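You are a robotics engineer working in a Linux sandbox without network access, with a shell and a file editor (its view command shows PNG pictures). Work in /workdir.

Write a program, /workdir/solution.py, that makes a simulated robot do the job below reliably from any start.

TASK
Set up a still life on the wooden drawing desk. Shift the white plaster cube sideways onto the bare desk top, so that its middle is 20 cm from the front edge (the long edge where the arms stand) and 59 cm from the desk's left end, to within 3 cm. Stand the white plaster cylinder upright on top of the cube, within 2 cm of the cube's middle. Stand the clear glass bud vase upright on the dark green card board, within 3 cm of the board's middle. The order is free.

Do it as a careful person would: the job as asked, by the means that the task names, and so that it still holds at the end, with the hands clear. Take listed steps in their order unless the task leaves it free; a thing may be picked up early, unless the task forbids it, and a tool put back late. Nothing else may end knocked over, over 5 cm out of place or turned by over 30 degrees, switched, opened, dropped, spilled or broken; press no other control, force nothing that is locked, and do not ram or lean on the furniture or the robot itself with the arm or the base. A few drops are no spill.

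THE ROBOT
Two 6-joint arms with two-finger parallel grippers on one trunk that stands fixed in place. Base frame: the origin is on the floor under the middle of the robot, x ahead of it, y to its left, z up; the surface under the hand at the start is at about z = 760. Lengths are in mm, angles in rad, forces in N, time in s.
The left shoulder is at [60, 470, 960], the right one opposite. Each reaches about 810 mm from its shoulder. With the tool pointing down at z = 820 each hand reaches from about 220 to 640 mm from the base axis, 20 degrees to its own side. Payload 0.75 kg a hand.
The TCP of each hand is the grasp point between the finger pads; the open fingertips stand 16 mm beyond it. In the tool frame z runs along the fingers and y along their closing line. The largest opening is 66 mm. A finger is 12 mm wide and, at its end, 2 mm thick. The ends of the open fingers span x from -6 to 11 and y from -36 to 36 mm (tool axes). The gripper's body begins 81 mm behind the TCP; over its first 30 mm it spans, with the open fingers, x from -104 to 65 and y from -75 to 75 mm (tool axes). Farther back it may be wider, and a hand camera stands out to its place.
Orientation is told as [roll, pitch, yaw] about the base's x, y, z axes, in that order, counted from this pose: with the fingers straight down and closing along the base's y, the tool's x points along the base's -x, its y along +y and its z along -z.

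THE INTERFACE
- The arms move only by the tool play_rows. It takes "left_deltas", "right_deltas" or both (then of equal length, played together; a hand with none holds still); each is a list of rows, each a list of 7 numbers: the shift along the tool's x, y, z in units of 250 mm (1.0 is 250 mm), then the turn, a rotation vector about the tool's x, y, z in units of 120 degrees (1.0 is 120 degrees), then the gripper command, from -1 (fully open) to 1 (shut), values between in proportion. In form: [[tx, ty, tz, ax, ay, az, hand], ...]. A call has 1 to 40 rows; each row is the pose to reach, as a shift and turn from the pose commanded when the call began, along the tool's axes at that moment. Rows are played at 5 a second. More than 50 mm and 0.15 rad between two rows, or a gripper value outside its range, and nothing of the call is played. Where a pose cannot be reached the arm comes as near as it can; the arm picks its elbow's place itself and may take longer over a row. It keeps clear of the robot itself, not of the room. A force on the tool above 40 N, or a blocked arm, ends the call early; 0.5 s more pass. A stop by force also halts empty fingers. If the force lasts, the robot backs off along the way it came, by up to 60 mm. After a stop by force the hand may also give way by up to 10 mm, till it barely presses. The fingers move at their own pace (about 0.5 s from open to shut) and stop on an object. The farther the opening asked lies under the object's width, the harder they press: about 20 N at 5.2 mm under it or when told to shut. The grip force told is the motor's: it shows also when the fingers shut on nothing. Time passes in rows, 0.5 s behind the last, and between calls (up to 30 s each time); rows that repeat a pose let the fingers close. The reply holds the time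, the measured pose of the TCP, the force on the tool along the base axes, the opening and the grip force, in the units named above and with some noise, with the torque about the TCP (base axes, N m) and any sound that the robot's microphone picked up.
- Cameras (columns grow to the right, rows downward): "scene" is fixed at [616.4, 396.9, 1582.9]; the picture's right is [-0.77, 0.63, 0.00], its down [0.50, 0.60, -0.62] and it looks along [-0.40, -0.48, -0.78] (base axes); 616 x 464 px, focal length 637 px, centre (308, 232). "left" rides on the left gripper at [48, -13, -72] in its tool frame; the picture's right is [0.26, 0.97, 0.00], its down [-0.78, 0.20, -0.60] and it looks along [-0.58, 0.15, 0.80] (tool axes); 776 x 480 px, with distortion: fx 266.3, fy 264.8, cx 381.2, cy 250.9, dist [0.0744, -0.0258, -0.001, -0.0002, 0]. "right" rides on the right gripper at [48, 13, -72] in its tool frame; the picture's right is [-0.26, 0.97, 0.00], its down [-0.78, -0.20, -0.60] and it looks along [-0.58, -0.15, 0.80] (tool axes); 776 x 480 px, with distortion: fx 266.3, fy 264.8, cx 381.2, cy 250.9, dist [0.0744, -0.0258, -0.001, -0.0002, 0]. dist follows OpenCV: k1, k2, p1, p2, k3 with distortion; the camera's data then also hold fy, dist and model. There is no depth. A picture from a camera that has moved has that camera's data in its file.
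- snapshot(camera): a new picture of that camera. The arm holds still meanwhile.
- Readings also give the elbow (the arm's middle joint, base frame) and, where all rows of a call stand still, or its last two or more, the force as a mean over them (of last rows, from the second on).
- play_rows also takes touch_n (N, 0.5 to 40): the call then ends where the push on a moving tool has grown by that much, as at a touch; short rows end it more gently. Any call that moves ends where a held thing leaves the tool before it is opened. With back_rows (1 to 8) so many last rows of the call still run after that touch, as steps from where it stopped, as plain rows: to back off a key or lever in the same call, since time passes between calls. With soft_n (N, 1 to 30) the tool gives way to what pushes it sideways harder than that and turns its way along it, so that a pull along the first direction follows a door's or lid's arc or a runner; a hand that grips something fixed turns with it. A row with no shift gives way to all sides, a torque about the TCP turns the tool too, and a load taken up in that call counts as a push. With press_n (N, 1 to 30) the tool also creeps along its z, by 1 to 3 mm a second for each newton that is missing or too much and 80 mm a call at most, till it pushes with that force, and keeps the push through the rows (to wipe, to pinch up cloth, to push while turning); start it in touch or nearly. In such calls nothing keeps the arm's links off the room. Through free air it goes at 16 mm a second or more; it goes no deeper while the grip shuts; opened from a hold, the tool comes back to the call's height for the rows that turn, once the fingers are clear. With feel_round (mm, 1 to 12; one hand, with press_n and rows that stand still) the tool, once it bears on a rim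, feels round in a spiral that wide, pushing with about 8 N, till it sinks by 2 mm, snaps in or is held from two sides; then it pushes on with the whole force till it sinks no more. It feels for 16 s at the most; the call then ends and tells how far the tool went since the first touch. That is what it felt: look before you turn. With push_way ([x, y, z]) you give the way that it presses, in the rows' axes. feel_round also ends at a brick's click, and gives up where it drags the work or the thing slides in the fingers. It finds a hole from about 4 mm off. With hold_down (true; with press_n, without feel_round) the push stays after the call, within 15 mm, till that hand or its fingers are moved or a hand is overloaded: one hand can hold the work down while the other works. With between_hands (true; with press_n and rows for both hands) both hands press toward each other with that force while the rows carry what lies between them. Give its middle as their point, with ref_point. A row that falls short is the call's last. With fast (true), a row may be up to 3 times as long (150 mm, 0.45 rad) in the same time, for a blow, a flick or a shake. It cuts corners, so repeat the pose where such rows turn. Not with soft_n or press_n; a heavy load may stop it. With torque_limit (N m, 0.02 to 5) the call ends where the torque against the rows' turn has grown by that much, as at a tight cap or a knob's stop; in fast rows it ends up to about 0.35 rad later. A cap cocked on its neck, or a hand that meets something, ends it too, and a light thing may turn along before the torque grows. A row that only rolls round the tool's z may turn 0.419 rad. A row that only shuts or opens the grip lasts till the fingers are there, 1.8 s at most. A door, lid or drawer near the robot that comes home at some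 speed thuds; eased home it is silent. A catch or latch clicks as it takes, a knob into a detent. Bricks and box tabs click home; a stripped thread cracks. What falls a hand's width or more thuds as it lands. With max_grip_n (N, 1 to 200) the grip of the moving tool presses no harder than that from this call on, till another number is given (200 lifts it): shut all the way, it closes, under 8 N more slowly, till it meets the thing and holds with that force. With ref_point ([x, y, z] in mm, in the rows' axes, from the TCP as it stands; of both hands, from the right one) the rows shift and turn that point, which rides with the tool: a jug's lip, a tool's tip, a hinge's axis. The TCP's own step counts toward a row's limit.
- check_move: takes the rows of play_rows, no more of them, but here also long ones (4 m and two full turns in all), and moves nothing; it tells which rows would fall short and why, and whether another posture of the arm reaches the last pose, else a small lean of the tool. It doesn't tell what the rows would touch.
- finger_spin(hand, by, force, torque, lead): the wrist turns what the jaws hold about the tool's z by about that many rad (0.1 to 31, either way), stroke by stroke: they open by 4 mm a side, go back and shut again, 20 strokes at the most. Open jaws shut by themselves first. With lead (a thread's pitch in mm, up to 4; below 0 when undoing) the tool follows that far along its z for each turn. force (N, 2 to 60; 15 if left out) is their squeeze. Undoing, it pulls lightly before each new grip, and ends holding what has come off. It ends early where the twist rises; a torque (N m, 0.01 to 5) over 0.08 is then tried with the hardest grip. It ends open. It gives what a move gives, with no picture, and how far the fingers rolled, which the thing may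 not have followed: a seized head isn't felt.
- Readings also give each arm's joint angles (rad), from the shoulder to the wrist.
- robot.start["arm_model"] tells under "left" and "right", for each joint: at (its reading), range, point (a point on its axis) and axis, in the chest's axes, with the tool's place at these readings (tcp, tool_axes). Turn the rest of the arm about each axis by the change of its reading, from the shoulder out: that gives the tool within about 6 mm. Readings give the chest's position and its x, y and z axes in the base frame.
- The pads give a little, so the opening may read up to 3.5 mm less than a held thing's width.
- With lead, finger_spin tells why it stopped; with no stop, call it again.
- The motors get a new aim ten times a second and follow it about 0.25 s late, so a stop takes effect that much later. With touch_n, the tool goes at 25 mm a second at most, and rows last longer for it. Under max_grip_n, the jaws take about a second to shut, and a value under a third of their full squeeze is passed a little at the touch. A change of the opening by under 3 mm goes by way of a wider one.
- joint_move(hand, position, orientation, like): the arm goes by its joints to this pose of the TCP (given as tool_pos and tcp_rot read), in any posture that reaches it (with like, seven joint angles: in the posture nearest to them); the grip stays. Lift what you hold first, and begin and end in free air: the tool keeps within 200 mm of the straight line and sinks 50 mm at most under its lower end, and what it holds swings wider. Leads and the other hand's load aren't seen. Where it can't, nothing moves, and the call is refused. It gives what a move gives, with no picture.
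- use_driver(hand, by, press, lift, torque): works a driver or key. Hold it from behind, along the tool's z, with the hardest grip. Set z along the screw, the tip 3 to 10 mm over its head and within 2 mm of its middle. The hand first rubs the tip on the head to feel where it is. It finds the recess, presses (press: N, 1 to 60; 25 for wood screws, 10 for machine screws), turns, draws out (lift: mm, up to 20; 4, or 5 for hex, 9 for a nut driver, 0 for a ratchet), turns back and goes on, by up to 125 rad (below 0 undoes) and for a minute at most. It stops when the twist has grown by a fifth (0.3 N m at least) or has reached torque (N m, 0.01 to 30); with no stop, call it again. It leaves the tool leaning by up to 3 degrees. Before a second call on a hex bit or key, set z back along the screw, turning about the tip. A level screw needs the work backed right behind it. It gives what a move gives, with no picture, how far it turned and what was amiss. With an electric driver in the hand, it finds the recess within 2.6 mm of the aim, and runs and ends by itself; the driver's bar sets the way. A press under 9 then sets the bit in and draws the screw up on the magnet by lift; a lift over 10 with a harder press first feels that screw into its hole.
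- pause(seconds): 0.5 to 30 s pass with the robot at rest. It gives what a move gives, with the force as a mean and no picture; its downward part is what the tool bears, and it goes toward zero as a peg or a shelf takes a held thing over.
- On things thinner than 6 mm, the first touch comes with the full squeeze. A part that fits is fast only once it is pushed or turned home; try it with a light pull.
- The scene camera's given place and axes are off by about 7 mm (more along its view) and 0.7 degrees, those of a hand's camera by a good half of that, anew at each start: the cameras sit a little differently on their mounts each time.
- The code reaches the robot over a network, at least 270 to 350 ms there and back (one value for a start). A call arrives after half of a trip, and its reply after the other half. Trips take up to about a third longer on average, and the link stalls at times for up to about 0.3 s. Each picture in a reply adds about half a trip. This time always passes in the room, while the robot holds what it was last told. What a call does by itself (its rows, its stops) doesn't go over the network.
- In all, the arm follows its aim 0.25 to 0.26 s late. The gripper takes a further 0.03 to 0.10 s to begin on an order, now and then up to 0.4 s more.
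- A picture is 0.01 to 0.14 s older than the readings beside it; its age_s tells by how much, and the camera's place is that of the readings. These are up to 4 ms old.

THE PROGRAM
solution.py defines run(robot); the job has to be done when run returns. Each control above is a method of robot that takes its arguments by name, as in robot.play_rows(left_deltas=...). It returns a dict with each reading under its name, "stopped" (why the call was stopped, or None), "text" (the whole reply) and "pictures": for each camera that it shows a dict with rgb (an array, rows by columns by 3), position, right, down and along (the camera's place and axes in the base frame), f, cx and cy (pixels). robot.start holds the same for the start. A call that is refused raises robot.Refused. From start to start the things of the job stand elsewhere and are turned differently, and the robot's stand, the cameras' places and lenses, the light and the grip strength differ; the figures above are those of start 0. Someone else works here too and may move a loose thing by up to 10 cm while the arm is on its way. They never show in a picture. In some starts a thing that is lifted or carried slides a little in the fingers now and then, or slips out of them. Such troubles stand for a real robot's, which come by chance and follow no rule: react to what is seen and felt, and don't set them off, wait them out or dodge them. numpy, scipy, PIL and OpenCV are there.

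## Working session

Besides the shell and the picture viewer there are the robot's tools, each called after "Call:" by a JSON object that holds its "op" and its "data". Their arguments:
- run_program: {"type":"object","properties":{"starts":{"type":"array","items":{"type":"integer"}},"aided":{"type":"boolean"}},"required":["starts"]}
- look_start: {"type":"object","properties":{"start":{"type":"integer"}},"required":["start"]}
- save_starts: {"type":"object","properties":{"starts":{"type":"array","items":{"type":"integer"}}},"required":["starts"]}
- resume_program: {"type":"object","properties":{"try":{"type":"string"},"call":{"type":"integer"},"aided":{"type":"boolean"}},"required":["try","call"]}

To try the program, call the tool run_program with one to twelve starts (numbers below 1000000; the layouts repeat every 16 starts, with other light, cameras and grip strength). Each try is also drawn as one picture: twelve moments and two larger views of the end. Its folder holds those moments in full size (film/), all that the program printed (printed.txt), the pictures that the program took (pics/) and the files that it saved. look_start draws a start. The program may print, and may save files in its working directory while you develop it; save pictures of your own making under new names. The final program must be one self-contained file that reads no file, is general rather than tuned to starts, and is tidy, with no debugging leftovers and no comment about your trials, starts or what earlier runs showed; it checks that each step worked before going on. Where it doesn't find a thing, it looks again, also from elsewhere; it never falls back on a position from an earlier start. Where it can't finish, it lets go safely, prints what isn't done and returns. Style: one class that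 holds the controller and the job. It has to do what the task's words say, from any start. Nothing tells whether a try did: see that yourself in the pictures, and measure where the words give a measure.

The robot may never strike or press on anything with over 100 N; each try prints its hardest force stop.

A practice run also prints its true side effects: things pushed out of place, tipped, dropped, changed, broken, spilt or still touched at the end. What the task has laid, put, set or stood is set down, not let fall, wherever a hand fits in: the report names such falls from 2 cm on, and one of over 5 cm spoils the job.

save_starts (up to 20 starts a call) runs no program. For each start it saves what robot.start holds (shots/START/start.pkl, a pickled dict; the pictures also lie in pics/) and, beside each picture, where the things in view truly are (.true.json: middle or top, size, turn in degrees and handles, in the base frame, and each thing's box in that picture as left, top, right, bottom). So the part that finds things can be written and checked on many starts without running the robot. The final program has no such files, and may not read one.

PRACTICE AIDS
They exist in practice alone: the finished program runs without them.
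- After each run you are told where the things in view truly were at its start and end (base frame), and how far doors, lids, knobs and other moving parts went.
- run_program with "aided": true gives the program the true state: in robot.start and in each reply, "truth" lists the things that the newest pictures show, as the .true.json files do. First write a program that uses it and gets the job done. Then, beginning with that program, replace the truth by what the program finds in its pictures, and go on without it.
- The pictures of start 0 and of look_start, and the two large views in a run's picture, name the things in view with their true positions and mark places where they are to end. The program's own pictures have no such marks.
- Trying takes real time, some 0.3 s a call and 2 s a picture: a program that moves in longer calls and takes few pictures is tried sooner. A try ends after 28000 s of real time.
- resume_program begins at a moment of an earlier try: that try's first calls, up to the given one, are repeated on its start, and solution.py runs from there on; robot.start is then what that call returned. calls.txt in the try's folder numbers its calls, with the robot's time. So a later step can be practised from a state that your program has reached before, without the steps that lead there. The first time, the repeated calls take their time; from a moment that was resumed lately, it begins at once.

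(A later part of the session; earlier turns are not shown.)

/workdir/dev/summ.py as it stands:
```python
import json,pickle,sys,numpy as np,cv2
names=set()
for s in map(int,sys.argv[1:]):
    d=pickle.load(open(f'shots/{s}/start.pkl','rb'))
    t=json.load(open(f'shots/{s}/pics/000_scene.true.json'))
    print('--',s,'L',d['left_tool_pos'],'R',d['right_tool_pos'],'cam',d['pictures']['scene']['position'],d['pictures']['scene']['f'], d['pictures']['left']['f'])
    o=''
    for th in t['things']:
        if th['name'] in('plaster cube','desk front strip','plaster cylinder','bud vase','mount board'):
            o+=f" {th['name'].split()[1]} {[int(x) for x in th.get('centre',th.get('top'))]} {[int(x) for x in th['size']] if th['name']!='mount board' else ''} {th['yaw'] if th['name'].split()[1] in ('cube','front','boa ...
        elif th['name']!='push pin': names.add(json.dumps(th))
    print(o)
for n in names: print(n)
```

```bash
cd /workdir && cat src/b_kin.py
```

```text
    # Kinematics

    def describe_arm(self, hand):
        model = self.reading["arm_model"][hand]
        shoulder, elbow, wrist = np.array(model["point"])[[1, 3, 5]]
        position, axes = self.read_pose(hand)
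        eye, eye_axes = self.given_camera(self.reading["pictures"][hand])
        return SimpleNamespace(
            shoulder=shoulder + self.reading["chest position"], upper=norm(elbow - shoulder),
            fore=norm(wrist - elbow), tool=norm(model["tcp"] - wrist), side=np.sign(shoulder[1]),
            eye=(eye - position) @ axes, eye_axes=axes.T @ eye_axes, mount=np.zeros(6),
            lag=np.zeros(6), grip=-1.0, last_look=np.zeros(6))

    def read_pose(self, hand):
        roll, pitch, yaw = self.reading[hand + "_tcp_rot"]
        axes = euler("ZYX", yaw, pitch, roll) @ tool_axes(0.0, 0.0)
        return np.array(self.reading[hand + "_tool_pos"], float), axes

    def inverse(self, hand, position, axes):
        """Joint angles (heading, pitch, elbow, roll, bend, roll) that give these tool poses."""
        arm = self.arms[hand]
        wrist = position - arm.tool * axes[..., 2] - arm.shoulder
        span = norm(wrist)
        cosine = (span ** 2 - arm.upper ** 2 - arm.fore ** 2) / (2 * arm.upper * arm.fore)
        elbow = np.arccos(np.clip(cosine, -1, 1))
        heading = np.arctan2(wrist[..., 1], wrist[..., 0])
        pitch = -np.arcsin(wrist[..., 2] / span) - np.arctan2(
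            arm.fore * np.sin(elbow), arm.upper + arm.fore * np.cos(elbow))
        local = np.swapaxes(euler("ZY", heading, pitch + elbow + np.pi / 2), -1, -2) @ axes
        return np.stack([heading, pitch, elbow,
                         np.arctan2(local[..., 1, 2], local[..., 0, 2]),
                         np.arccos(np.clip(local[..., 2, 2], -1, 1)),
                         np.arctan2(local[..., 2, 1], -local[..., 2, 0])], -1)

    def forward(self, hand, joints):
        """Tool position, tool axes and Jacobian at these joint angles."""
        arm = self.arms[hand]
        position, axes, pivots, hinges = arm.shoulder, np.eye(3), [], []
        links = zip((2, 1, 1, 2, 1, 2), joints + [0, np.pi / 2, 0, 0, 0, 0],
                    (0, arm.upper, arm.fore, 0, arm.tool, 0))
        for axis, angle, length in links:
            pivots.append(position)
            hinges.append(axes[:, axis])
            axes = turn(angle * hinges[-1]) @ axes
            position = position + length * axes[:, 2]
        return position, axes, np.c_[np.cross(hinges, position - np.array(pivots)), hinges].T

    def read_joints(self, hand):
        return self.inverse(hand, *self.read_pose(hand))

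    def true_pose(self, hand, joints=None, state=None):
        """Where the tool really is: the readings with the estimated errors put in."""
        joints = self.read_joints(hand) if joints is None else joints
        errors = (self.state if state is None else state)[self.slot[hand]]
        position, axes, _ = self.forward(hand, joints + errors[6:])
        return position + errors[:3], turn(errors[3:6]) @ axes

    def joints_for(self, hand, position, axes):
        """The joint readings at which the tool really has these poses."""
        errors = self.state[self.slot[hand]]
        return self.inverse(hand, position - errors[:3], turn(-errors[3:6]) @ axes) - errors[6:]

    def leeway(self, hand, position, axes):
        """Angle left to the nearest joint limit or singularity; below 0 is out of reach."""
        joints = self.joints_for(hand, position, axes)
        low = np.array([-1.6, -2.2, 0.25, -2.2, 0.22, -2.8])
        high = np.array([1.6, -0.2, 2.5, 2.2, 2.1, 2.8])
        return np.minimum(joints - low, high - joints).min(-1)

    # Motion

    def play(self, hand, rows, **options):
        reply = self.robot.play_rows(**{hand + "_deltas": np.array(rows, float).tolist()},
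                                     **options)
        self.reading.update(reply)
        if reply["stopped"]:
            self.arms[hand].lag = np.zeros(6)
            raise RuntimeError(f"the {hand} arm was stopped: {reply['stopped']}")

    def drive(self, hand, route):
        """Goes through rows of joint angles, each joint's aim led on by what friction takes."""
        arm = self.arms[hand]
        route = list(route)
        while route:
            joints = self.read_joints(hand)
            aim = joints + arm.lag
            origin, frame, _ = self.forward(hand, aim)
            rows = []
            while route and len(rows) < 36:
                moving = np.abs(route[0] - joints) > 0.001
                arm.lag = np.where(moving, np.sign(route[0] - joints) * JOINT_FRICTION, arm.lag)
                joints = np.where(moving, route.pop(0), joints)
                twist = self.forward(hand, aim)[2] @ (joints + arm.lag - aim)
                parts = 1 + int(max(norm(twist[:3]) / 45, norm(twist[3:]) / 0.13))
                for aim in np.linspace(aim, joints + arm.lag, parts + 1)[1:]:
                    position, axes, _ = self.forward(hand, aim)
                    rows.append([*(position - origin) @ frame / 250,
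                                 *turn_vector(frame.T @ axes) / np.radians(120), arm.grip])
            self.play(hand, rows + rows[-1:])

    def follow(self, hand, positions, axes, speed=120.0):
        """Moves the tool through true poses, starting and ending gently."""
        start, start_axes = self.true_pose(hand)
        positions, axes = np.vstack([start, positions]), np.concatenate([[start_axes], axes])
        turns = turn_vector(axes[1:] @ np.swapaxes(axes[:-1], 1, 2))
        lengths = np.maximum(norm(np.diff(positions, axis=0)), 300 * norm(turns)) + 1e-6
        stations = np.r_[0, np.cumsum(lengths)]
        count = int(5 * stations[-1] / speed) + 3
        pace = np.minimum(np.minimum(np.arange(count), np.arange(count)[::-1]) + 0.5, 3)
        places = np.interp(np.cumsum(pace) / pace.sum() * stations[-1], stations,
                           np.arange(len(stations)))
        leg = np.minimum(places.astype(int), len(turns) - 1)
        part = (places - leg)[:, None]
        self.drive(hand, self.joints_for(
            hand, positions[leg] + part * (positions[leg + 1] - positions[leg]),
            turn(part * turns[leg]) @ axes[leg]))

    def move(self, hand, position, axes, speed=120.0, within=None):
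        """Moves straight to a true pose, and corrects until it is that close."""
        for _ in range(4):
            self.follow(hand, [position], [axes], speed)
            if within is None or norm(self.true_pose(hand)[0] - position) < within:
                return

    def set_grip(self, hand, command, rows=4):
        """Opens (-1) or shuts (1) the fingers gradually; returns the opening."""
        arm = self.arms[hand]
        commands = [*np.linspace(arm.grip, command, rows + 1)[1:], command, command]
        arm.grip = command
        self.play(hand, [[0, 0, 0, 0, 0, 0, value] for value in commands])
        return self.reading[hand + "_grip_width"]
```

```bash
cd /workdir && cat src/c_vision.py
```

```text
    # Cameras

    @staticmethod
    def given_camera(picture):
        axes = np.column_stack([picture["right"], picture["down"], picture["along"]])
        return np.array(picture["position"], float), Rotation.from_matrix(axes).as_matrix()

    def camera(self, view, state):
        """Place and axes of a view's camera, and the point that its errors turn about."""
        if view.name in HANDS:
            arm = self.arms[view.name]
            position, axes = self.true_pose(view.name, view.joints, state)
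            return (position + axes @ (arm.eye + arm.mount[:3]),
                    axes @ turn(arm.mount[3:]) @ arm.eye_axes, position)
        eye, axes = self.given_camera(view.picture)
        errors = state[self.slot["scene"]]
        return eye + errors[:3], turn(errors[3:]) @ axes, eye + errors[:3]

    @staticmethod
    def project(view, camera, points):
        """Pixels of points; those that the lens cannot see land far outside the picture."""
        lens = view.picture
        local = (points - camera[0]) @ camera[1]
        depth = np.maximum(local[..., 2], 1.0)
        x, y = local[..., 0] / depth, local[..., 1] / depth
        k1, k2, p1, p2, k3 = lens.get("dist", np.zeros(5))
        r2 = np.minimum(x * x + y * y, 3.5)
        gain = 1 + r2 * (k1 + r2 * (k2 + r2 * k3)) + 2 * np.clip(p1 * y + p2 * x, -0.1, 0.1)
        return np.stack([lens["f"] * (x * gain + p2 * r2) + lens["cx"],
                         lens.get("fy", lens["f"]) * (y * gain + p1 * r2) + lens["cy"]], -1)

    def project_edges(self, view, camera, points, tangents):
        pixels = self.project(view, camera, points)
        along = unit(self.project(view, camera, points + 0.1 * tangents) - pixels)
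        return pixels, along[..., ::-1] * (-1, 1)

    def look(self, name):
        """Takes a picture and marks in it how much each pixel is like each material."""
        picture = self.robot.snapshot(camera=name)["pictures"][name]
        rgb = np.ascontiguousarray(picture["rgb"], np.uint8)
        view = SimpleNamespace(name=name, picture=picture,
                               colour=cv2.GaussianBlur(rgb.astype(np.float32), (0, 0), 0.7),
                               clear=np.pad(np.ones(np.subtract(rgb.shape[:2], 6), np.float32), 3))
        view.grey = view.colour.mean(2)
        if name in HANDS:
            view.joints = self.read_joints(name)
            self.loosen_flex(name, view.joints)
            self.hide_fingers(view)

        red, green, blue = np.moveaxis(np.log(view.colour + 8), 2, 0)
        tones = np.dstack([red - blue, green - red, green])
        desk = grid(np.arange(280, 520, 6), np.arange(-450, 560, 6), [DESK_HEIGHT])
        pixels = self.project(view, self.camera(view, self.state), desk)
        seen = sample(tones, pixels[sample(view.clear, pixels) > 0.9])
        if len(seen) < 30:
            seen = tones[view.clear > 0]
        wood = np.median(seen[seen[:, 0] >= np.percentile(seen[:, 0], 40)], axis=0)
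        warmth, greenness, light = np.moveaxis(tones - wood, 2, 0)
        plain = cv2.medianBlur(rgb, 11).astype(np.float32)
        lines = np.abs(np.log((view.colour + 25) / (plain + 25))).max(2)
        view.like = {
            "wood": ramp(warmth, -0.5, -0.25) * ramp(light, -1.3, -0.8),
            "green": ramp(greenness, 0.28, 0.42),
            "plaster": ramp(warmth, -0.2, -0.45) * ramp(light, -0.6, -0.2)
            * ramp(greenness, 0.45, 0.33),
            "glass": ramp(cv2.dilate(lines, np.ones((3, 3))), 0.06, 0.25)}
        return view

    def hide_fingers(self, view):
        """Takes a hand's own fingers out of the usable part of its picture."""
        arm = self.arms[view.name]
        camera = arm.eye + arm.mount[:3], turn(arm.mount[3:]) @ arm.eye_axes
        half = self.reading[view.name + "_grip_width"] / 2
        hidden = np.zeros(view.clear.shape, np.uint8)
        for side in (-1, 1):
            corners = np.array([*FINGER_EDGES[0][:2], *FINGER_EDGES[2][:2]]) + (0, half, 0)
            back, tip, pad, root = self.project(view, camera, corners * (1, side, 1))
            wedge = [tip + 2000 * unit(back - tip), tip, pad, pad + 2000 * unit(root - pad)]
            cv2.fillPoly(hidden, [np.int32(wedge)], 1)
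        view.clear[cv2.dilate(hidden, np.ones((9, 9))) > 0] = 0

    def fit_mount(self, hand):
        """Finds how a hand's camera sits on its mount from the outline of the open fingers."""
        arm, view = self.arms[hand], self.look(hand)
        half = self.reading[hand + "_grip_width"] / 2
        points, tangents = [], []
        for side, (start, end, count) in product((-1, 1), FINGER_EDGES):
            edge = (np.linspace(start, end, count + 2)[1:-1] + (0, half, 0)) * (1, side, 1)
            points += list(edge)
            tangents += [side * unit(edge[1] - edge[0])] * count
        points, tangents = np.array(points), np.array(tangents)

        def outline(mount, shifts=0.0):
            camera = arm.eye + mount[:3], turn(mount[3:]) @ arm.eye_axes
            return self.project_edges(view, camera, points - shifts, tangents)

        shifts = grid(*[np.arange(-14.0, 14.5)] * 3)
        pixels, normals = outline(np.zeros(6), shifts[:, None])
        light = np.log(view.colour.max(2) + 15)
        contrast = sample(light, pixels + 5 * normals) - sample(light, pixels - 5 * normals)
        mount = np.r_[shifts[np.clip(contrast, -0.5, 0.5).mean(1).argmax()], 0, 0, 0]
        for reach in (7, 7, 4, 2, 2):
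            pixels, normals = outline(mount)
            offsets = np.arange(-reach, reach, 0.125)
            across = [pixels[:, None] + (offsets + step)[:, None] * normals[:, None]
                      for step in (0.7, -0.7)]
            misses = offsets[(sample(view.grey, across[0]) - sample(view.grey, across[1])).argmax(1)]
            slopes = np.transpose([((outline(mount + step)[0] - pixels) * normals).sum(1) / 1e-4
                                   for step in 1e-4 * np.eye(6)])
            mount = self.robust_solve(slopes, misses + slopes @ mount, 0.5, reach,
                                      np.diag(HAND_MOUNT_SIGMA ** 2))[0]
        fits = np.mean(np.abs(misses) < 1) > 0.7
        if fits:
            arm.mount = mount
        return fits

    # Estimation

    @staticmethod
    def robust_solve(slopes, misses, sigma, reach, prior):
        """Least squares under a prior, with pixel misses that disagree weighted away."""
        inverse_prior, weights = np.linalg.inv(prior), np.ones(len(misses))
        for scale in np.geomspace(reach, 0.7, 6):
            weighted = slopes.T * weights / sigma ** 2
            covariance = np.linalg.inv(inverse_prior + weighted @ slopes)
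            change = covariance @ weighted @ misses
            weights = 1 / (1 + ((misses - slopes @ change) / scale) ** 2) ** 2
        return change, covariance

    def loosen_flex(self, hand, joints):
        """What joint offsets leave unexplained changes as the arm moves between pictures."""
        arm, flex = self.arms[hand], self.slot[hand][:6]
        kept = 0.95 * np.exp(-norm(joints - arm.last_look) / 1.0)
        arm.last_look = joints
        self.state[flex] *= kept
        self.covariance[flex] *= kept
        self.covariance[:, flex] *= kept
        self.covariance[flex, flex] += (1 - kept ** 2) * HAND_FLEX_SIGMA ** 2

    def place(self, name):
        """Estimated x, y and heading of a thing; of the desk, its front left corner."""
        return self.state[self.slot[name]]

    def relative(self, name, spots):
        """Spots in the horizontal axes of a thing."""
        place = self.place(name)
        return (spots - place[:2]) @ turn(place[2] * UP)[:2, :2]

    def foot(self, name, spots, state=None):
        """Where a thing rests if it is at these spots: on the desk, the board or the cube."""
        spots = np.asarray(spots, float)
        level = np.zeros(spots.shape[:-1])
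        if name not in ("desk", "board") and "board" in self.known:
            on_board = (np.abs(self.relative("board", spots)) < BOARD_SIZE[:2] / 2).all(-1)
            level = np.where(on_board, BOARD_SIZE[2], level)
        if name == "cylinder" and "cube" in self.known:
            on_cube = (np.abs(self.relative("cube", spots)) < CUBE_SIDE / 2 + 5).all(-1)
            level = np.where(on_cube, level + CUBE_SIDE, level)
        top = (self.state if state is None else state)[self.slot["top"]]
        return np.concatenate([spots, top + level[..., None]], -1)

    def body_pose(self, name, foot, heading, lying):
        """Origin and axes of a thing that stands on a foot point, or lies across it."""
        axes = euler("ZY", heading, np.pi / 2 * lying)
        if lying:
            foot = foot + SHAPES[name].radius * UP - SHAPES[name].height / 2 * axes[:, 2]
        return foot, axes

    def contour(self, view, camera, name, origins, axes):
        """The edge samples that a camera would see of a thing at each of several origins."""
        body = SHAPES[name]
        eyes = np.float32((camera[0] - origins) @ axes)
        first, second = (eyes @ np.float32(face.T) > np.float32((face * body.points).sum(1))
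                         for face in body.faces)
        rim = (first != second) & (body.ring == 0)
        owner, index = np.nonzero(rim | (first & second & body.sharp) | (body.ring > 0))
        rim = rim[owner, index]
        one, other = (face[index] for face in body.faces)
        smooth = unit(np.cross(eyes[owner] - body.points[index], one + other))
        crease = unit(np.cross(other, one))
        crease *= np.where(rim, np.sign((crease * smooth).sum(1)), 1)[:, None]
        ring = body.ring[index]
        tangents = np.where((body.sharp[index] | (ring > 0))[:, None], crease, smooth)
        points = origins[owner] + body.points[index] @ axes.T
        pixels, normals = self.project_edges(view, camera, points, tangents @ axes.T)
        clear = (sample(view.clear, pixels) > 0.9) & (rim | (name != "desk"))
        return SimpleNamespace(owner=owner, points=points, pixels=pixels, normals=normals,
                               rim=rim | (name == "desk"), ring=ring, clear=clear)

    def propose(self, view, name, spots, headings, lying):
        """The few places at which a thing's outline best parts its material from the rest."""
        camera = self.camera(view, self.state)
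        feet = self.foot(name, spots)
        if name != "desk":
            rows, columns = view.clear.shape
            middles = self.project(view, camera, feet + SHAPES[name].points[:, 2].mean() * UP)
            feet = feet[((middles > -60) & (middles < (columns + 60, rows + 60))).all(1)]
        if not len(feet):
            return []
        like = cv2.GaussianBlur(view.like[SHAPES[name].material], (0, 0), 1.5)
        inward, outward = (0, 7) if name == "vase" else (4, 4)
        scores = []
        for heading in headings:
            edge = self.contour(view, camera, name, *self.body_pose(name, feet, heading, lying))
            contrast = (sample(like, edge.pixels - inward * edge.normals)
                        - sample(like, edge.pixels + outward * edge.normals))
            counts = edge.rim | (edge.ring > 0)
            total, seen, whole = (np.bincount(edge.owner, counts * values, len(feet))
                                  for values in (contrast * edge.clear, edge.clear, 1.0))
            scores.append(total / (0.6 * seen + 0.4 * whole + 1))
        best, score = np.argmax(scores, 0), np.max(scores, 0)
        places = []
        while len(places) < 4 and score.max() > 0.08:
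            index = score.argmax()
            places.append(np.r_[feet[index, :2], headings[best[index]]])
            score[norm(feet - feet[index]) < 15] = 0
        return places

    def hidden(self, name, eye, points):
        """Which points lie behind the plaster bodies, seen from an eye."""
        behind = np.zeros(len(points), bool)
        rays = points + np.arange(3.0, 200, 4)[:, None, None] * unit(eye - points)
        for other in {"cube", "cylinder"} & self.known - self.lying - {name}:
            local = self.relative(other, rays[..., :2])
            width = np.abs(local).max(-1) if other == "cube" else norm(local)
            height = rays[..., 2] - self.foot(other, self.place(other)[:2])[2]
            behind |= ((width < SHAPES[other].grip_width / 2 + 2) & (height > 0)
                       & (height < SHAPES[other].height + 2)).any(0)
        return behind

    def match_edges(self, view, camera, name, edge, reach):
        """How far along its normal the picture shows each edge sample, and how distinctly."""
        offsets = np.arange(-reach, reach + 0.1, 0.2)

        def across(image, step):
            distances = offsets + np.reshape(step, (-1, 1))
            return sample(image, edge.pixels[:, None] + distances[..., None] * edge.normals[:, None])

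        light = sample(view.grey, edge.pixels)[:, None] + 30
        response = norm(across(view.colour, 1.0) - across(view.colour, -1.0)) / light
        if name == "vase":
            half = np.maximum(edge.ring * view.picture["f"] / norm(edge.points - camera[0]), 1.0)
            flanks = [np.maximum(across(view.grey, side * (half + 1))
                                 - across(view.grey, side * (half - 1)), 0) for side in (-1, 1)]
            ridge = 1.7 * np.sqrt(flanks[0] * flanks[1]) / light
            response = np.where(edge.ring[:, None] > 0, ridge, response)
        else:
            like = view.like[SHAPES[name].material]
            parts = np.clip(0.3 * across(like, -3.0) + across(like, -3.0) - across(like, 3.0), 0, 1)
            response *= np.where(edge.rim[:, None], parts, 1)
        response *= across(view.clear, 0.0) > 0.9
        peaks = (response[:, 1:-1] > response[:, :-2]) & (response[:, 1:-1] >= response[:, 2:])
        response = response[:, 1:-1] * peaks
        return offsets[1:-1][response.argmax(1)], response.max(1)

    def fit(self, view, name, place, lying):
        """Refines a thing's place together with the camera's errors; changes nothing yet."""
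        probe, top, errors = self.slot["probe"], self.slot["top"], self.slot[view.name]
        prior, spread = self.state.copy(), self.covariance.copy()
        prior[probe] = place
        spread[probe] = spread[:, probe] = 0
        spread[probe, probe] = UNKNOWN_PLACE_SIGMA ** 2
        state = prior
        for reach in (10, 7, 5, 3, 3):
            camera = self.camera(view, state)
            foot = self.foot(name, state[probe][:2], state)
            origin, axes = self.body_pose(name, foot, state[probe][2], lying)
            edge = self.contour(view, camera, name, origin[None], axes)
            usable = edge.clear & ~self.hidden(name, camera[0], edge.points)
            misses, strength = self.match_edges(view, camera, name, edge, reach)
            used = usable & (strength > 0.07)
            if used.sum() < 12:
                return None
            gradient = np.transpose([
                ((self.project(view, camera, edge.points + 0.01 * step) - edge.pixels)
                 * edge.normals).sum(1) / 0.01 for step in np.eye(3)])
            twist = -np.c_[gradient, np.cross(edge.points - camera[2], gradient)]
            slopes = np.zeros((len(misses), len(state)))
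            slopes[:, errors[:6]] = twist
            if view.name in HANDS:
                jacobian = self.forward(view.name, view.joints + state[errors[6:]])[2]
                slopes[:, errors[6:]] = twist @ jacobian
            slopes[:, np.r_[probe[:2], top]] = gradient
            if SHAPES[name].period or lying:
                slopes[:, probe[2]] = np.cross(edge.points - foot, gradient)[:, 2]
            sigma = np.where((name == "vase") & edge.rim, 6.0, 1.5)
            change, covariance = self.robust_solve(
                slopes[used], (misses + slopes @ (state - prior))[used], sigma[used], reach, spread)
            state = prior + change
        counts = edge.rim | (edge.ring > 0)
        agrees = used & (np.abs(misses) < np.where(sigma > 2, 2.5, 1.3))
        return SimpleNamespace(state=state, covariance=covariance, lying=lying, edge=edge, agrees=agrees, usable=usable, misses=misses,
                               seen=usable[counts].mean(),
                               support=(agrees & counts).sum() / max((usable & counts).sum(), 1))

    def accept(self, name, found):
        """Takes a fit over. If the thing has stayed put, both sightings correct the cameras."""
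        probe, own = self.slot["probe"], self.slot[name]
        state, covariance = found.state, found.covariance
        if name in self.known and not found.lying:
            pick = np.eye(len(state))
            compare = pick[probe] - pick[own]
            period = SHAPES[name].period
            swing = wrap(state[probe[2]] - state[own[2]], period) if period else 0.0
            state[probe[2]] = state[own[2]] + swing
            gap = compare @ state
            weight = np.linalg.inv(compare @ covariance @ compare.T + np.diag([0.3, 0.3, 1e-5]))
            found.gap = gap, gap @ weight @ gap
            if gap @ weight @ gap < 16:
                gain = covariance @ compare.T @ weight
                state, covariance = state - gain @ gap, covariance - gain @ compare @ covariance
            elif name == "desk":
                return
        order = np.arange(len(state))
        order[own], order[probe] = probe, own
        self.state, self.covariance = state[order], covariance[np.ix_(order, order)]
        self.covariance = (self.covariance + self.covariance.T) / 2
        self.known.add(name)
        self.lying = self.lying | {name} if found.lying else self.lying - {name}

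    def search(self, view, name, spots, headings, lying=False, seen=0.7):
        """Looks for a thing at these spots and headings; tells whether it was found."""
        fits = [self.fit(view, name, place, lying)
                for place in self.propose(view, name, spots, headings, lying)]
        good = [found for found in fits if found and found.seen > seen and found.support > 0.65]
        if good:
            self.accept(name, max(good, key=lambda found: found.support + 0.3 * found.seen))
        return bool(good)

    def confirm(self, view, name):
        """Looks for a thing close to where it is believed to be."""
        if name not in self.known:
            return False
        place, lying = self.place(name), name in self.lying
        spots = place[:2] + grid(*[np.arange(-30, 31, 2.5)] * 2)
        swings = np.radians([0, -4, 4, -9, 9] if SHAPES[name].period or lying else [0])
        return self.search(view, name, spots, place[2] + swings, lying,
                           0.1 if name == "desk" else 0.4)

    def discover(self, view, name, lying=False):
        """Looks for a thing anywhere on the part of the desk that the arms reach."""
        if name == "desk":
            spots = grid(np.arange(120, 400, 6), np.arange(380, 860, 6))
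            return self.search(view, name, spots, np.radians(np.arange(-15, 16, 3)), seen=0.2)
        period = 2 * np.pi if lying else SHAPES[name].period
        pitch = 7 if period else 4
        spots = grid(np.arange(200, 700, pitch), np.arange(-400, 460, pitch))
        headings = np.arange(0, max(period, 0.1), np.pi / 12)
        return self.search(view, name, spots, headings, lying)
```

```bash
cd /workdir && cat src/z_explore.py; cat dev/off.py; cat dev/vis.py
```

```text
def run(robot):
    import pickle
    s = StillLife(robot)
    log=[('start',robot.start)]
    def go(h,p,yaw,tilt,snap=True,**k):
        p=np.array(p,float); R=tool_axes(np.radians(yaw),np.radians(tilt))
        lw=s.leeway(h,p,R)
        if lw<0: print('skip',h,p,yaw,tilt); return
        q0=s.read_joints(h)
        s.move(h,p,R,**k)
        a,B=s.true_pose(h); q=s.joints_for(h,p,R)
        print('ERR',h,p.round(),(a-p).round(1),'lagsign',np.sign(s.arms[h].lag).astype(int),'short',((q-s.read_joints(h))*np.sign(s.arms[h].lag)*1000).round(1))
        if snap: snapc(h)
    def snapc(h):
        r=robot.snapshot(camera=h); m=dict(s.reading); m.update(r); log.append((h,m))
    T={}
    for t in robot.start['truth']: T.setdefault(t['name'],t)
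    v=np.array(T['bud vase']['centre']); c=np.array(T['plaster cylinder']['centre']); cu=np.array(T['plaster cube']['centre'])
    co=np.array(T['desk front strip']['top'])+[-135,685,0]
    go('left',[340,440,1060],0,-15)
    go('left',co+[70,-40,110],20,-25)
    go('left',[350,400,1000],-60,0)
    go('left',[330,220,1080],-20,5)
    go('left',[360,30,1020],-45,10)
    go('left',[300,380,1020],-50,5); snapc('scene')
    go('right',[340,-330,1040],60,0)
    go('right',[340,-130,1060],0,0)
    go('right',cu+[0,-40,150],90,5)
    u=tool_axes(np.pi/2,np.radians(25))[:,2]
    for d in(110,80,60):
        go('right',cu+[0,0,8]-d*u,90,25,speed=40)
    go('right',[380,-40,1020],45,15)
    go('right',[300,-380,1020],50,5); snapc('scene')
    for th,z in((v,880),(c,830)):
        a=np.degrees(np.arctan2(th[1]-470,th[0]-60))
        go('left',[*th[:2],1010],a,20)
        for t,d in((10,110),(30,70)):
            u=tool_axes(np.radians(a),np.radians(t))[:,2]
            go('left',np.r_[th[:2],z]-d*u,a,t)
    go('left',[300,380,1020],-50,5,snap=False)
    pickle.dump(log,open('log.pkl','wb'))
import sys,time,pickle,json,importlib.util,os
import numpy as np, cv2
sys.path.insert(0,'dev')
from vis import sheet
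np.set_printoptions(suppress=True,linewidth=200)
src=''.join(open('src/'+f).read() for f in sorted(os.listdir('src')) if f[0] in 'abc')
exec(compile(src,'core','exec'))
NAMES={'plaster cube':'cube','plaster cylinder':'cylinder','bud vase':'vase','mount board':'board','desk front strip':'desk'}
def truths(th):
    T={}
    for t in th:
        n=NAMES.get(t['name'])
        if n and n not in T: T[n]=np.array(t['centre'][:2]) if n!='desk' else np.array(t['top'][:2])+[-135,685]
    return T
class Stub:
    def __init__(s,start): s.start=start; s.cur=start
    def snapshot(s,camera): return s.cur
def overlay(im,found,k=1):
    e=found.edge
    for u,a,us in zip(e.pixels,found.agrees,found.usable):
        if us: cv2.circle(im,tuple(np.int32((u+.5)*k*16-8)),int(8*k**.5),(0,200,0) if a else (255,0,0),-1,cv2.LINE_AA,4)
class Dbg(StillLife):
    def fit(s,view,name,place,lying):
        f=super().fit(view,name,place,lying); s.fits.append(f); return f
    def accept(s,name,found):
        s.got=found; super().accept(name,found)
if __name__=='__main__':
  verbose='-v' in sys.argv
  for run in sys.argv[1:]:
    if run[0]=='-': continue
    L=pickle.load(open(f'runs/{run}/log.pkl','rb')); R=Stub(L[0][1]); s=Dbg(R); T=truths(R.start['truth']); ims=[]
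    print('==',run,[s.fit_mount(h) for h in HANDS])
    for i,(c,r) in enumerate(L[1:]):
        R.cur=r; s.reading.update(r); t0=time.time(); v=s.look(c); im=r['pictures'][c]['rgb'].copy(); line=f'{i} {c[0]}'
        for n in SHAPES:
            s.fits=[]; s.got=None
            ok=s.confirm(v,n) if n in s.known else s.discover(v,n)
            if ok:
                f=s.got; overlay(im,f); e=s.place(n)[:2]-T[n]
                line+=f' | {n[:3]} {e[0]:.0f},{e[1]:.0f} s{f.support:.2f} v{f.seen:.1f}'+(f' g{f.gap[1]:.0f}' if hasattr(f,'gap') else '')
            elif n in s.known:
                b=[f for f in s.fits if f and f.seen>.4]
                if b: line+=f' | {n[:3]} NO {max(f.support for f in b):.2f}'
        if verbose: print(line,'%.1fs'%(time.time()-t0))
        ims.append(im)
    print({n:(s.place(n)[:2]-T[n]).round(1).tolist() for n in SHAPES},'yaw %.2f'%np.degrees(s.place('desk')[2]),'top',s.state[s.slot['top']].round(1))
    print('  board in desk',(s.relative('desk',s.place('board')[:2])-[210,-730]).round(1),*[np.degrees(s.state[s.slot[h][6:]]).round(1) for h in HANDS])
    sheet(ims[:12],run,4,480)
import numpy as np, cv2, pickle, json
def camRt(p):
    R=np.array([p['right'],p['down'],p['along']],float).T
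    u,_,v=np.linalg.svd(R); return u@v, np.array(p['position'],float)
def proj(p,X,R=None,t=None):
    if R is None: R,t=camRt(p)
    c=(np.asarray(X,float)-t)@R
    x=c[...,0]/c[...,2]; y=c[...,1]/c[...,2]
    if 'dist' in p:
        k1,k2,p1,p2,k3=p['dist']; r2=np.minimum(x*x+y*y,3.5); f=1+k1*r2+k2*r2*r2
        x,y=x*f+2*p1*x*y+p2*(r2+2*x*x), y*f+p1*(r2+2*y*y)+2*p2*x*y
    o=np.stack([p['f']*x+p['cx'],p.get('fy',p['f'])*y+p['cy']],-1)
    o[c[...,2]<5]=np.nan
    return o
def seg(a,b,n=20): return np.linspace(a,b,n)
def wire(th):
    out=[]
    for t in th:
        if t['name'] in('plaster cube','mount board'):
            c=np.array(t['centre']); s=np.array(t['size'])/2; a=np.radians(t['yaw']); R=np.array([[np.cos(a),-np.sin(a),0],[np.sin(a),np.cos(a),0],[0,0,1]])
            for i in range(3):
                for u in(-1,1):
                    for v in(-1,1):
                        e=np.roll([1,u,v],i)*s; f=np.roll([-1,u,v],i)*s
                        out.append(seg(c+R@e,c+R@f))
        a=np.linspace(0,2*np.pi,40)
        if t['name']=='plaster cylinder':
            for z in(-50,50): out.append(np.array(t['centre'])+np.c_[27*np.cos(a),27*np.sin(a),z+0*a])
        if t['name']=='bud vase':
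            for r,z in((30,-75),(11,75)): out.append(np.array(t['centre'])+np.c_[r*np.cos(a),r*np.sin(a),z+0*a])
        if t['name']=='desk front strip':
            x=t['top'][0]-135; y=t['top'][1]+685
            out.append(seg([x,y,760],[x,y-1400,760],200)); out.append(seg([x,y,760],[x+700,y,760],100))
    return out
def draw(im,uv,col=(255,0,0)):
    for u in uv:
        if np.isfinite(u).all() and 0<=u[0]<im.shape[1]-1 and 0<=u[1]<im.shape[0]-1: cv2.circle(im,(int(round(u[0])),int(round(u[1]))),1,col,-1)
def sheet(ims,name,cols=3,w=None):
    if w: ims=[cv2.resize(i,(w,int(w*i.shape[0]/i.shape[1])),interpolation=cv2.INTER_AREA) for i in ims]
    H=max(i.shape[0] for i in ims); W=max(i.shape[1] for i in ims)
    ims=[np.pad(i,((0,H-i.shape[0]),(0,W-i.shape[1]),(0,0))) for i in ims]
    while len(ims)%cols: ims.append(ims[0]*0)
    cv2.imwrite(f'view/{name}.png',np.vstack([np.hstack(ims[i:i+cols]) for i in range(0,len(ims),cols)])[:,:,::-1])
```

```bash
cd /workdir && time python3 dev/off.py -v 004_start1 004_start5 004_start8 && python3 dev/off.py 004_start2 004_start13 004_start15; python3 dev/summ.py
```

```text
== 004_start1 [np.True_, np.True_]
0 l | des 0,-17 s0.90 v0.6 6.1s
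1 l | des 4,3 s0.91 v0.2 g1 0.9s
2 l | des 4,4 s0.89 v0.4 g0 | boa 20,17 s0.68 v1.0 | cub 21,9 s0.83 v1.0 | vas 11,8 s0.94 v1.0 8.0s
3 l | des 3,5 s0.88 v0.4 g2 | cyl 6,5 s0.87 v0.9 | vas 6,6 s0.91 v1.0 g0 1.4s
4 l | des 3,5 s1.00 v0.2 g0 | boa 8,10 s1.00 v0.5 g1 | cub 8,9 s1.00 v1.0 g2 | cyl 6,6 s0.95 v0.6 g2 | vas 5,7 s0.93 v1.0 g2 0.8s
5 l | des 3,5 s0.93 v0.3 g1 | cub 8,6 s0.74 v0.6 g1 | cyl 6,5 s0.97 v0.5 g0 | vas 5,6 s0.85 v1.0 g1 0.7s
6 s | des 4,4 s1.00 v0.5 g1 | boa 6,7 s1.00 v0.7 g0 | cub 5,5 s1.00 v1.0 g4 | cyl 5,4 s1.00 v1.0 g1 | vas 3,3 s0.90 v0.7 g4 0.7s
7 r | des 4,3 s0.81 v0.4 g1 | boa 1,4 s0.98 v0.7 g2 | cub 1,4 s1.00 v1.0 g4 | cyl 2,3 s0.88 v0.7 g2 | vas 5,10 s0.76 v1.0 g22 0.7s
8 r | des 4,2 s0.94 v0.3 g1 | boa -1,2 s0.99 v0.8 g1 | cub -1,2 s1.00 v1.0 g1 | cyl -0,1 s0.86 v1.0 g0 0.7s
9 r | des 4,1 s0.89 v0.6 g1 | boa -2,2 s1.00 v0.9 g1 | cub -2,2 s0.98 v1.0 g2 | cyl -0,2 s0.97 v1.0 g1 | vas 1,8 s0.86 v1.0 g1 0.7s
10 r | des 4,1 s0.68 v0.5 g0 | boa -1,2 s1.00 v0.4 g0 | cub -2,1 s0.98 v1.0 g0 | cyl -0,2 s0.96 v0.9 g0 | vas NO 0.62 0.7s
11 r | des NO 0.64 | boa -1,2 s0.88 v0.4 g0 | cub -1,1 s0.90 v1.0 g0 | cyl -0,2 s1.00 v0.8 g1 | vas -5,-4 s0.68 v1.0 g18 0.7s
12 r | des 4,1 s0.66 v0.5 g0 | cub -2,1 s0.87 v1.0 g0 | cyl -0,3 s1.00 v0.6 g1 | vas NO 0.61 0.7s
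13 r | des 4,1 s0.96 v0.3 g0 | boa -1,1 s0.87 v0.6 g1 | cub -2,1 s1.00 v1.0 g1 | cyl 0,2 s0.98 v0.8 g1 | vas 0,2 s0.75 v1.0 g12 0.7s
14 r | des 3,-0 s0.73 v0.2 g0 | boa -2,0 s0.98 v0.7 g2 | cub -1,1 s1.00 v1.0 g4 | vas -0,2 s0.72 v1.0 g4 0.7s
15 s | des 3,-2 s1.00 v0.5 g0 | boa -2,1 s1.00 v0.7 g3 | cub -2,1 s1.00 v1.0 g4 | cyl -1,1 s1.00 v1.0 g1 | vas -1,-1 s0.86 v0.7 g5 0.7s
16 l | boa -2,1 s1.00 v0.5 g0 | cub -2,0 s1.00 v0.6 g3 | vas -1,-1 s0.74 v0.7 g0 0.6s
17 l | des 3,-2 s1.00 v0.1 g2 | boa -2,1 s1.00 v0.5 g0 | cub -2,-0 s1.00 v0.4 g1 | vas -1,-1 s0.90 v1.0 g0 0.7s
18 l | boa -2,2 s0.97 v0.5 g0 | cub -2,-1 s1.00 v0.6 g2 | vas -1,-1 s0.75 v1.0 g1 0.6s
19 l | des 3,-1 s1.00 v0.2 g1 | boa -2,2 s0.98 v0.5 g0 | cub -2,-0 s0.98 v0.5 g1 | cyl NO 0.23 | vas -0,-1 s0.96 v1.0 g0 0.8s
20 l | des 3,-1 s0.95 v0.1 g0 | cub -2,-0 s0.85 v0.6 g1 | cyl -1,1 s0.98 v1.0 g1 | vas 0,-0 s0.90 v0.9 g2 0.8s
21 l | des 3,-1 s1.00 v0.2 g0 | cub NO 0.55 | cyl -1,0 s0.98 v1.0 g0 | vas 1,0 s0.79 v0.6 g3 0.7s
{'desk': [2.3, -1.4], 'board': [-2.6, 1.9], 'cube': [-2.4, -0.5], 'cylinder': [-1.0, 0.3], 'vase': [0.9, 0.1]} yaw -0.41 top [759.9]
  board in desk [0.3 4.8] [-0.9 -0.2  0.3  1.8 -0.8  1.7] [-0.9 -0.3  0.2  2.5  0.4 -2. ]
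== 004_start5 [np.True_, np.True_]
0 l | des 11,13 s0.93 v0.6 6.1s
1 l | des 6,-2 s0.92 v0.2 g1 1.1s
2 l | des 6,-3 s0.97 v0.4 g1 | cub -6,-11 s0.79 v1.0 | vas -3,-9 s0.90 v1.0 7.8s
3 l | des 4,-4 s0.87 v0.6 g0 | cyl -6,-7 s0.89 v0.7 | vas -4,-9 s1.00 v1.0 g2 3.9s
4 l | des 3,-4 s1.00 v0.2 g0 | cub -8,-8 s0.99 v1.0 g1 | cyl -5,-6 s0.91 v1.0 g0 | vas -3,-7 s0.86 v1.0 g0 2.7s
5 l | des 2,-3 s0.91 v0.3 g0 | cub -8,-9 s0.71 v0.5 g0 | cyl -5,-6 s1.00 v0.4 g0 | vas -3,-7 s0.93 v1.0 g0 3.4s
6 s | boa -5,11 s0.82 v0.7 | cub -0,-4 s0.94 v1.0 g2 | cyl 0,-2 s0.91 v1.0 g2 | vas NO 0.53 2.8s
7 r | boa -5,-2 s0.80 v0.7 g7 | cub -6,-6 s0.96 v1.0 g3 | cyl -3,-6 s0.97 v1.0 g1 | vas -2,-6 s0.80 v0.9 g0 0.7s
8 r | des 1,-2 s1.00 v0.2 g0 | boa -5,-6 s0.93 v0.8 g1 | cub -5,-7 s1.00 v1.0 g2 | cyl -2,-6 s0.97 v1.0 g0 | vas -2,-6 s0.96 v0.5 g0 0.7s
9 r | des 1,-2 s0.85 v0.6 g1 | boa -2,-5 s1.00 v1.0 g1 | cub -2,-5 s1.00 v1.0 g0 | cyl -1,-4 s0.98 v1.0 g1 | vas -1,-2 s0.80 v1.0 g15 0.7s
10 r | des 1,-2 s0.68 v0.6 g0 | boa -2,-5 s1.00 v0.5 g0 | cub -2,-5 s0.80 v1.0 g0 | cyl -1,-4 s0.92 v1.0 g1 | vas -1,-0 s0.80 v1.0 g14 0.7s
11 r | des NO 0.61 | boa -2,-5 s1.00 v0.4 g0 | cub -2,-5 s0.81 v1.0 g0 | cyl -1,-4 s0.89 v1.0 g1 | vas -1,-2 s0.72 v1.0 g15 0.7s
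12 r | des NO 0.50 | cub -2,-5 s0.79 v1.0 g0 | cyl -1,-3 s0.92 v1.0 g1 | vas -0,-18 s0.78 v1.0 g42 0.7s
13 r | des 0,-3 s0.94 v0.3 g1 | boa NO 0.42 | cub -2,-4 s1.00 v0.6 g0 | cyl -1,-4 s0.92 v1.0 g1 | vas -0,-3 s0.99 v0.7 g34 0.7s
14 r | boa -3,-5 s0.90 v0.7 g2 | cub -1,-5 s0.96 v1.0 g3 | cyl -1,-4 s1.00 v0.5 g1 | vas -0,-2 s0.83 v0.9 g4 0.7s
15 s | boa -3,-5 s0.88 v0.7 g4 | cub -1,-5 s0.95 v1.0 g2 | cyl -1,-4 s0.84 v1.0 g0 | vas NO 0.55 0.7s
16 l | boa -3,-4 s1.00 v0.8 g2 | cub -3,-5 s0.96 v0.8 g4 | vas -2,-4 s0.81 v0.8 g3 0.6s
17 l | cyl -2,-4 s1.00 v0.9 g0 | vas -1,-4 s0.87 v1.0 g0 0.6s
18 l | boa -2,-3 s0.89 v0.6 g2 | cub -3,-5 s0.98 v0.6 g2 | cyl -2,-4 s1.00 v0.5 g0 | vas -1,-4 s0.85 v1.0 g1 0.7s
19 l | des -1,-4 s1.00 v0.3 g0 | boa -2,-2 s0.95 v0.5 g1 | cub -2,-4 s0.99 v0.8 g1 | cyl -2,-4 s0.95 v0.6 g0 | vas -2,-4 s0.83 v0.9 g1 0.7s
20 l | des -1,-3 s0.88 v0.2 g0 | boa -3,-3 s1.00 v0.5 g0 | cub -2,-5 s0.89 v1.0 g0 | cyl -2,-4 s0.94 v1.0 g0 | vas -1,-4 s0.75 v1.0 g1 0.7s
21 l | des -1,-4 s1.00 v0.2 g0 | cub NO 0.54 | cyl -2,-4 s0.94 v1.0 g0 | vas -1,-4 s0.78 v0.7 g0 0.7s
{'desk': [-1.1, -3.5], 'board': [-2.9, -2.5], 'cube': [-2.2, -4.6], 'cylinder': [-1.9, -3.9], 'vase': [-1.1, -3.5]} yaw -0.11 top [757.8]
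  board in desk [-0.5  1.3] [ 0.5 -0.1  0.3 -2.4 -0.3 -0.2] [ 1.7  0.3 -0.  -4.9  0.  -5.5]
== 004_start8 [np.True_, np.True_]
0 l | des 98,-29 s0.98 v0.3 6.1s
1 l | des 65,6 s1.00 v0.1 g4 0.9s
2 l | des 75,6 s1.00 v0.3 g0 | cub -2,224 s0.68 v1.0 | cyl 0,9 s0.89 v1.0 | vas 5,6 s0.84 v1.0 8.2s
3 l | des 82,8 s0.94 v0.2 g0 | cyl 3,10 s0.98 v0.7 g0 2.9s
4 l | des -0,1 s1.00 v0.2 g11 | cyl 0,5 s0.97 v1.0 g1 | vas 3,4 s0.96 v1.0 g5 2.6s
5 l | des -4,4 s0.94 v0.4 g1 | cyl 3,7 s0.91 v1.0 g0 | vas 8,9 s0.77 v0.9 g2 3.5s
6 s | des -4,4 s0.95 v0.9 g2 | boa -0,9 s0.88 v1.0 | cub NO 0.10 | cyl -1,5 s0.88 v0.6 g1 | vas -0,5 s0.89 v1.0 g5 3.1s
7 r | des -4,3 s0.79 v0.4 g2 | boa -4,2 s0.70 v1.0 g2 | cub NO 0.15 | cyl -4,2 s0.91 v0.7 g0 | vas -4,2 s0.89 v1.0 g7 0.7s
8 r | des -5,1 s1.00 v0.1 g1 | boa -6,-0 s0.84 v1.0 g1 | cub NO 0.14 | cyl -5,0 s0.87 v0.7 g1 0.6s
9 r | des -5,0 s0.89 v0.6 g1 | boa -7,0 s0.99 v1.0 g0 | cub NO 0.20 | cyl -6,-0 s0.98 v0.7 g0 | vas -6,1 s0.80 v1.0 g0 0.7s
10 r | des -5,0 s0.72 v0.6 g1 | boa NO 0.61 | cub NO 0.13 | cyl -6,-0 s0.95 v0.6 g0 | vas -5,2 s0.84 v1.0 g4 0.7s
11 r | des -4,1 s0.75 v0.6 g0 | boa NO 0.59 | cub NO 0.24 | cyl -6,-0 s0.95 v0.7 g0 | vas -4,2 s0.73 v1.0 g3 0.7s
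12 r | des -4,1 s0.75 v0.5 g0 | boa NO 0.47 | cub NO 0.24 | cyl -6,-0 s0.93 v0.6 g0 | vas -4,3 s0.82 v1.0 g0 0.7s
13 r | des -4,1 s1.00 v0.3 g1 | boa -6,0 s0.66 v0.5 g0 | cub NO 0.08 | cyl -6,-0 s0.90 v0.5 g0 | vas -5,1 s0.96 v1.0 g6 0.7s
14 r | des -5,1 s0.67 v0.3 g0 | boa -6,-1 s0.72 v1.0 g3 | vas -5,1 s0.79 v1.0 g9 0.6s
15 s | des -5,-1 s0.98 v0.9 g0 | boa -7,-1 s0.85 v1.0 g1 | cub NO 0.20 | cyl -6,-1 s0.90 v0.6 g1 | vas -7,-0 s0.92 v1.0 g4 0.7s
16 l | boa -7,-0 s0.78 v0.8 g1 | vas -7,0 s0.82 v1.0 g0 0.4s
17 l | boa -7,-0 s1.00 v0.5 g1 | cyl -6,-0 s0.95 v0.6 g0 | vas -6,-1 s0.91 v1.0 g5 0.6s
18 l | cyl -7,0 s0.97 v1.0 g0 | vas -6,-1 s0.83 v1.0 g2 0.5s
19 l | cyl -6,1 s0.89 v1.0 g0 | vas -6,-1 s0.70 v0.7 g3 0.5s
{'desk': [-4.7, -0.1], 'board': [-7.3, 0.6], 'cube': [-9.5, 215.2], 'cylinder': [-6.7, 0.7], 'vase': [-5.8, -1.0]} yaw -0.09 top [756.6]
  board in desk [-1.4  1.1] [-1.4  0.7 -0.2  3.7  1.6 -0. ] [ 0.4  0.2  0.5 -1.1  1.3 -1.7]
== 004_start2 [np.True_, np.True_]
{'desk': [183.3, -0.6], 'board': [-6.6, -1.0], 'cube': [-6.0, -3.2], 'cylinder': [-4.7, -2.3], 'vase': [-4.3, -3.2]} yaw -0.67 top [757.5]
  board in desk [-181.3   -0.1] [-0.1  0.   0.2 -0.6  0.6 -1.1] [ 0.5  0.1  0.3 -1.8  1.1 -1.9]
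== 004_start13 [np.True_, np.True_]
{'desk': [9.8, -2.2], 'board': [3.5, -0.3], 'cube': [4.7, -1.5], 'cylinder': [5.9, -1.5], 'vase': [7.2, -1.7]} yaw -0.38 top [758.8]
  board in desk [-1.5  3.3] [-0.3 -0.   0.  -0.3 -2.8  0.9] [ 0.5  0.2  0.2 -1.6 -1.8 -0.7]
== 004_start15 [np.True_, np.True_]
{'desk': [5.0, -1.6], 'board': [0.2, -0.2], 'cube': [1.0, -2.3], 'cylinder': [1.8, -1.5], 'vase': [3.1, -2.2]} yaw -0.33 top [759.1]
  board in desk [-0.6  2.6] [ 0.  -0.   0.1 -0.7 -1.4 -1.1] [-0.5 -0.2  0.2  0.7  0.1  3.2]
real	1m46.856s
user	2m58.904s
sys	0m6.676s
```

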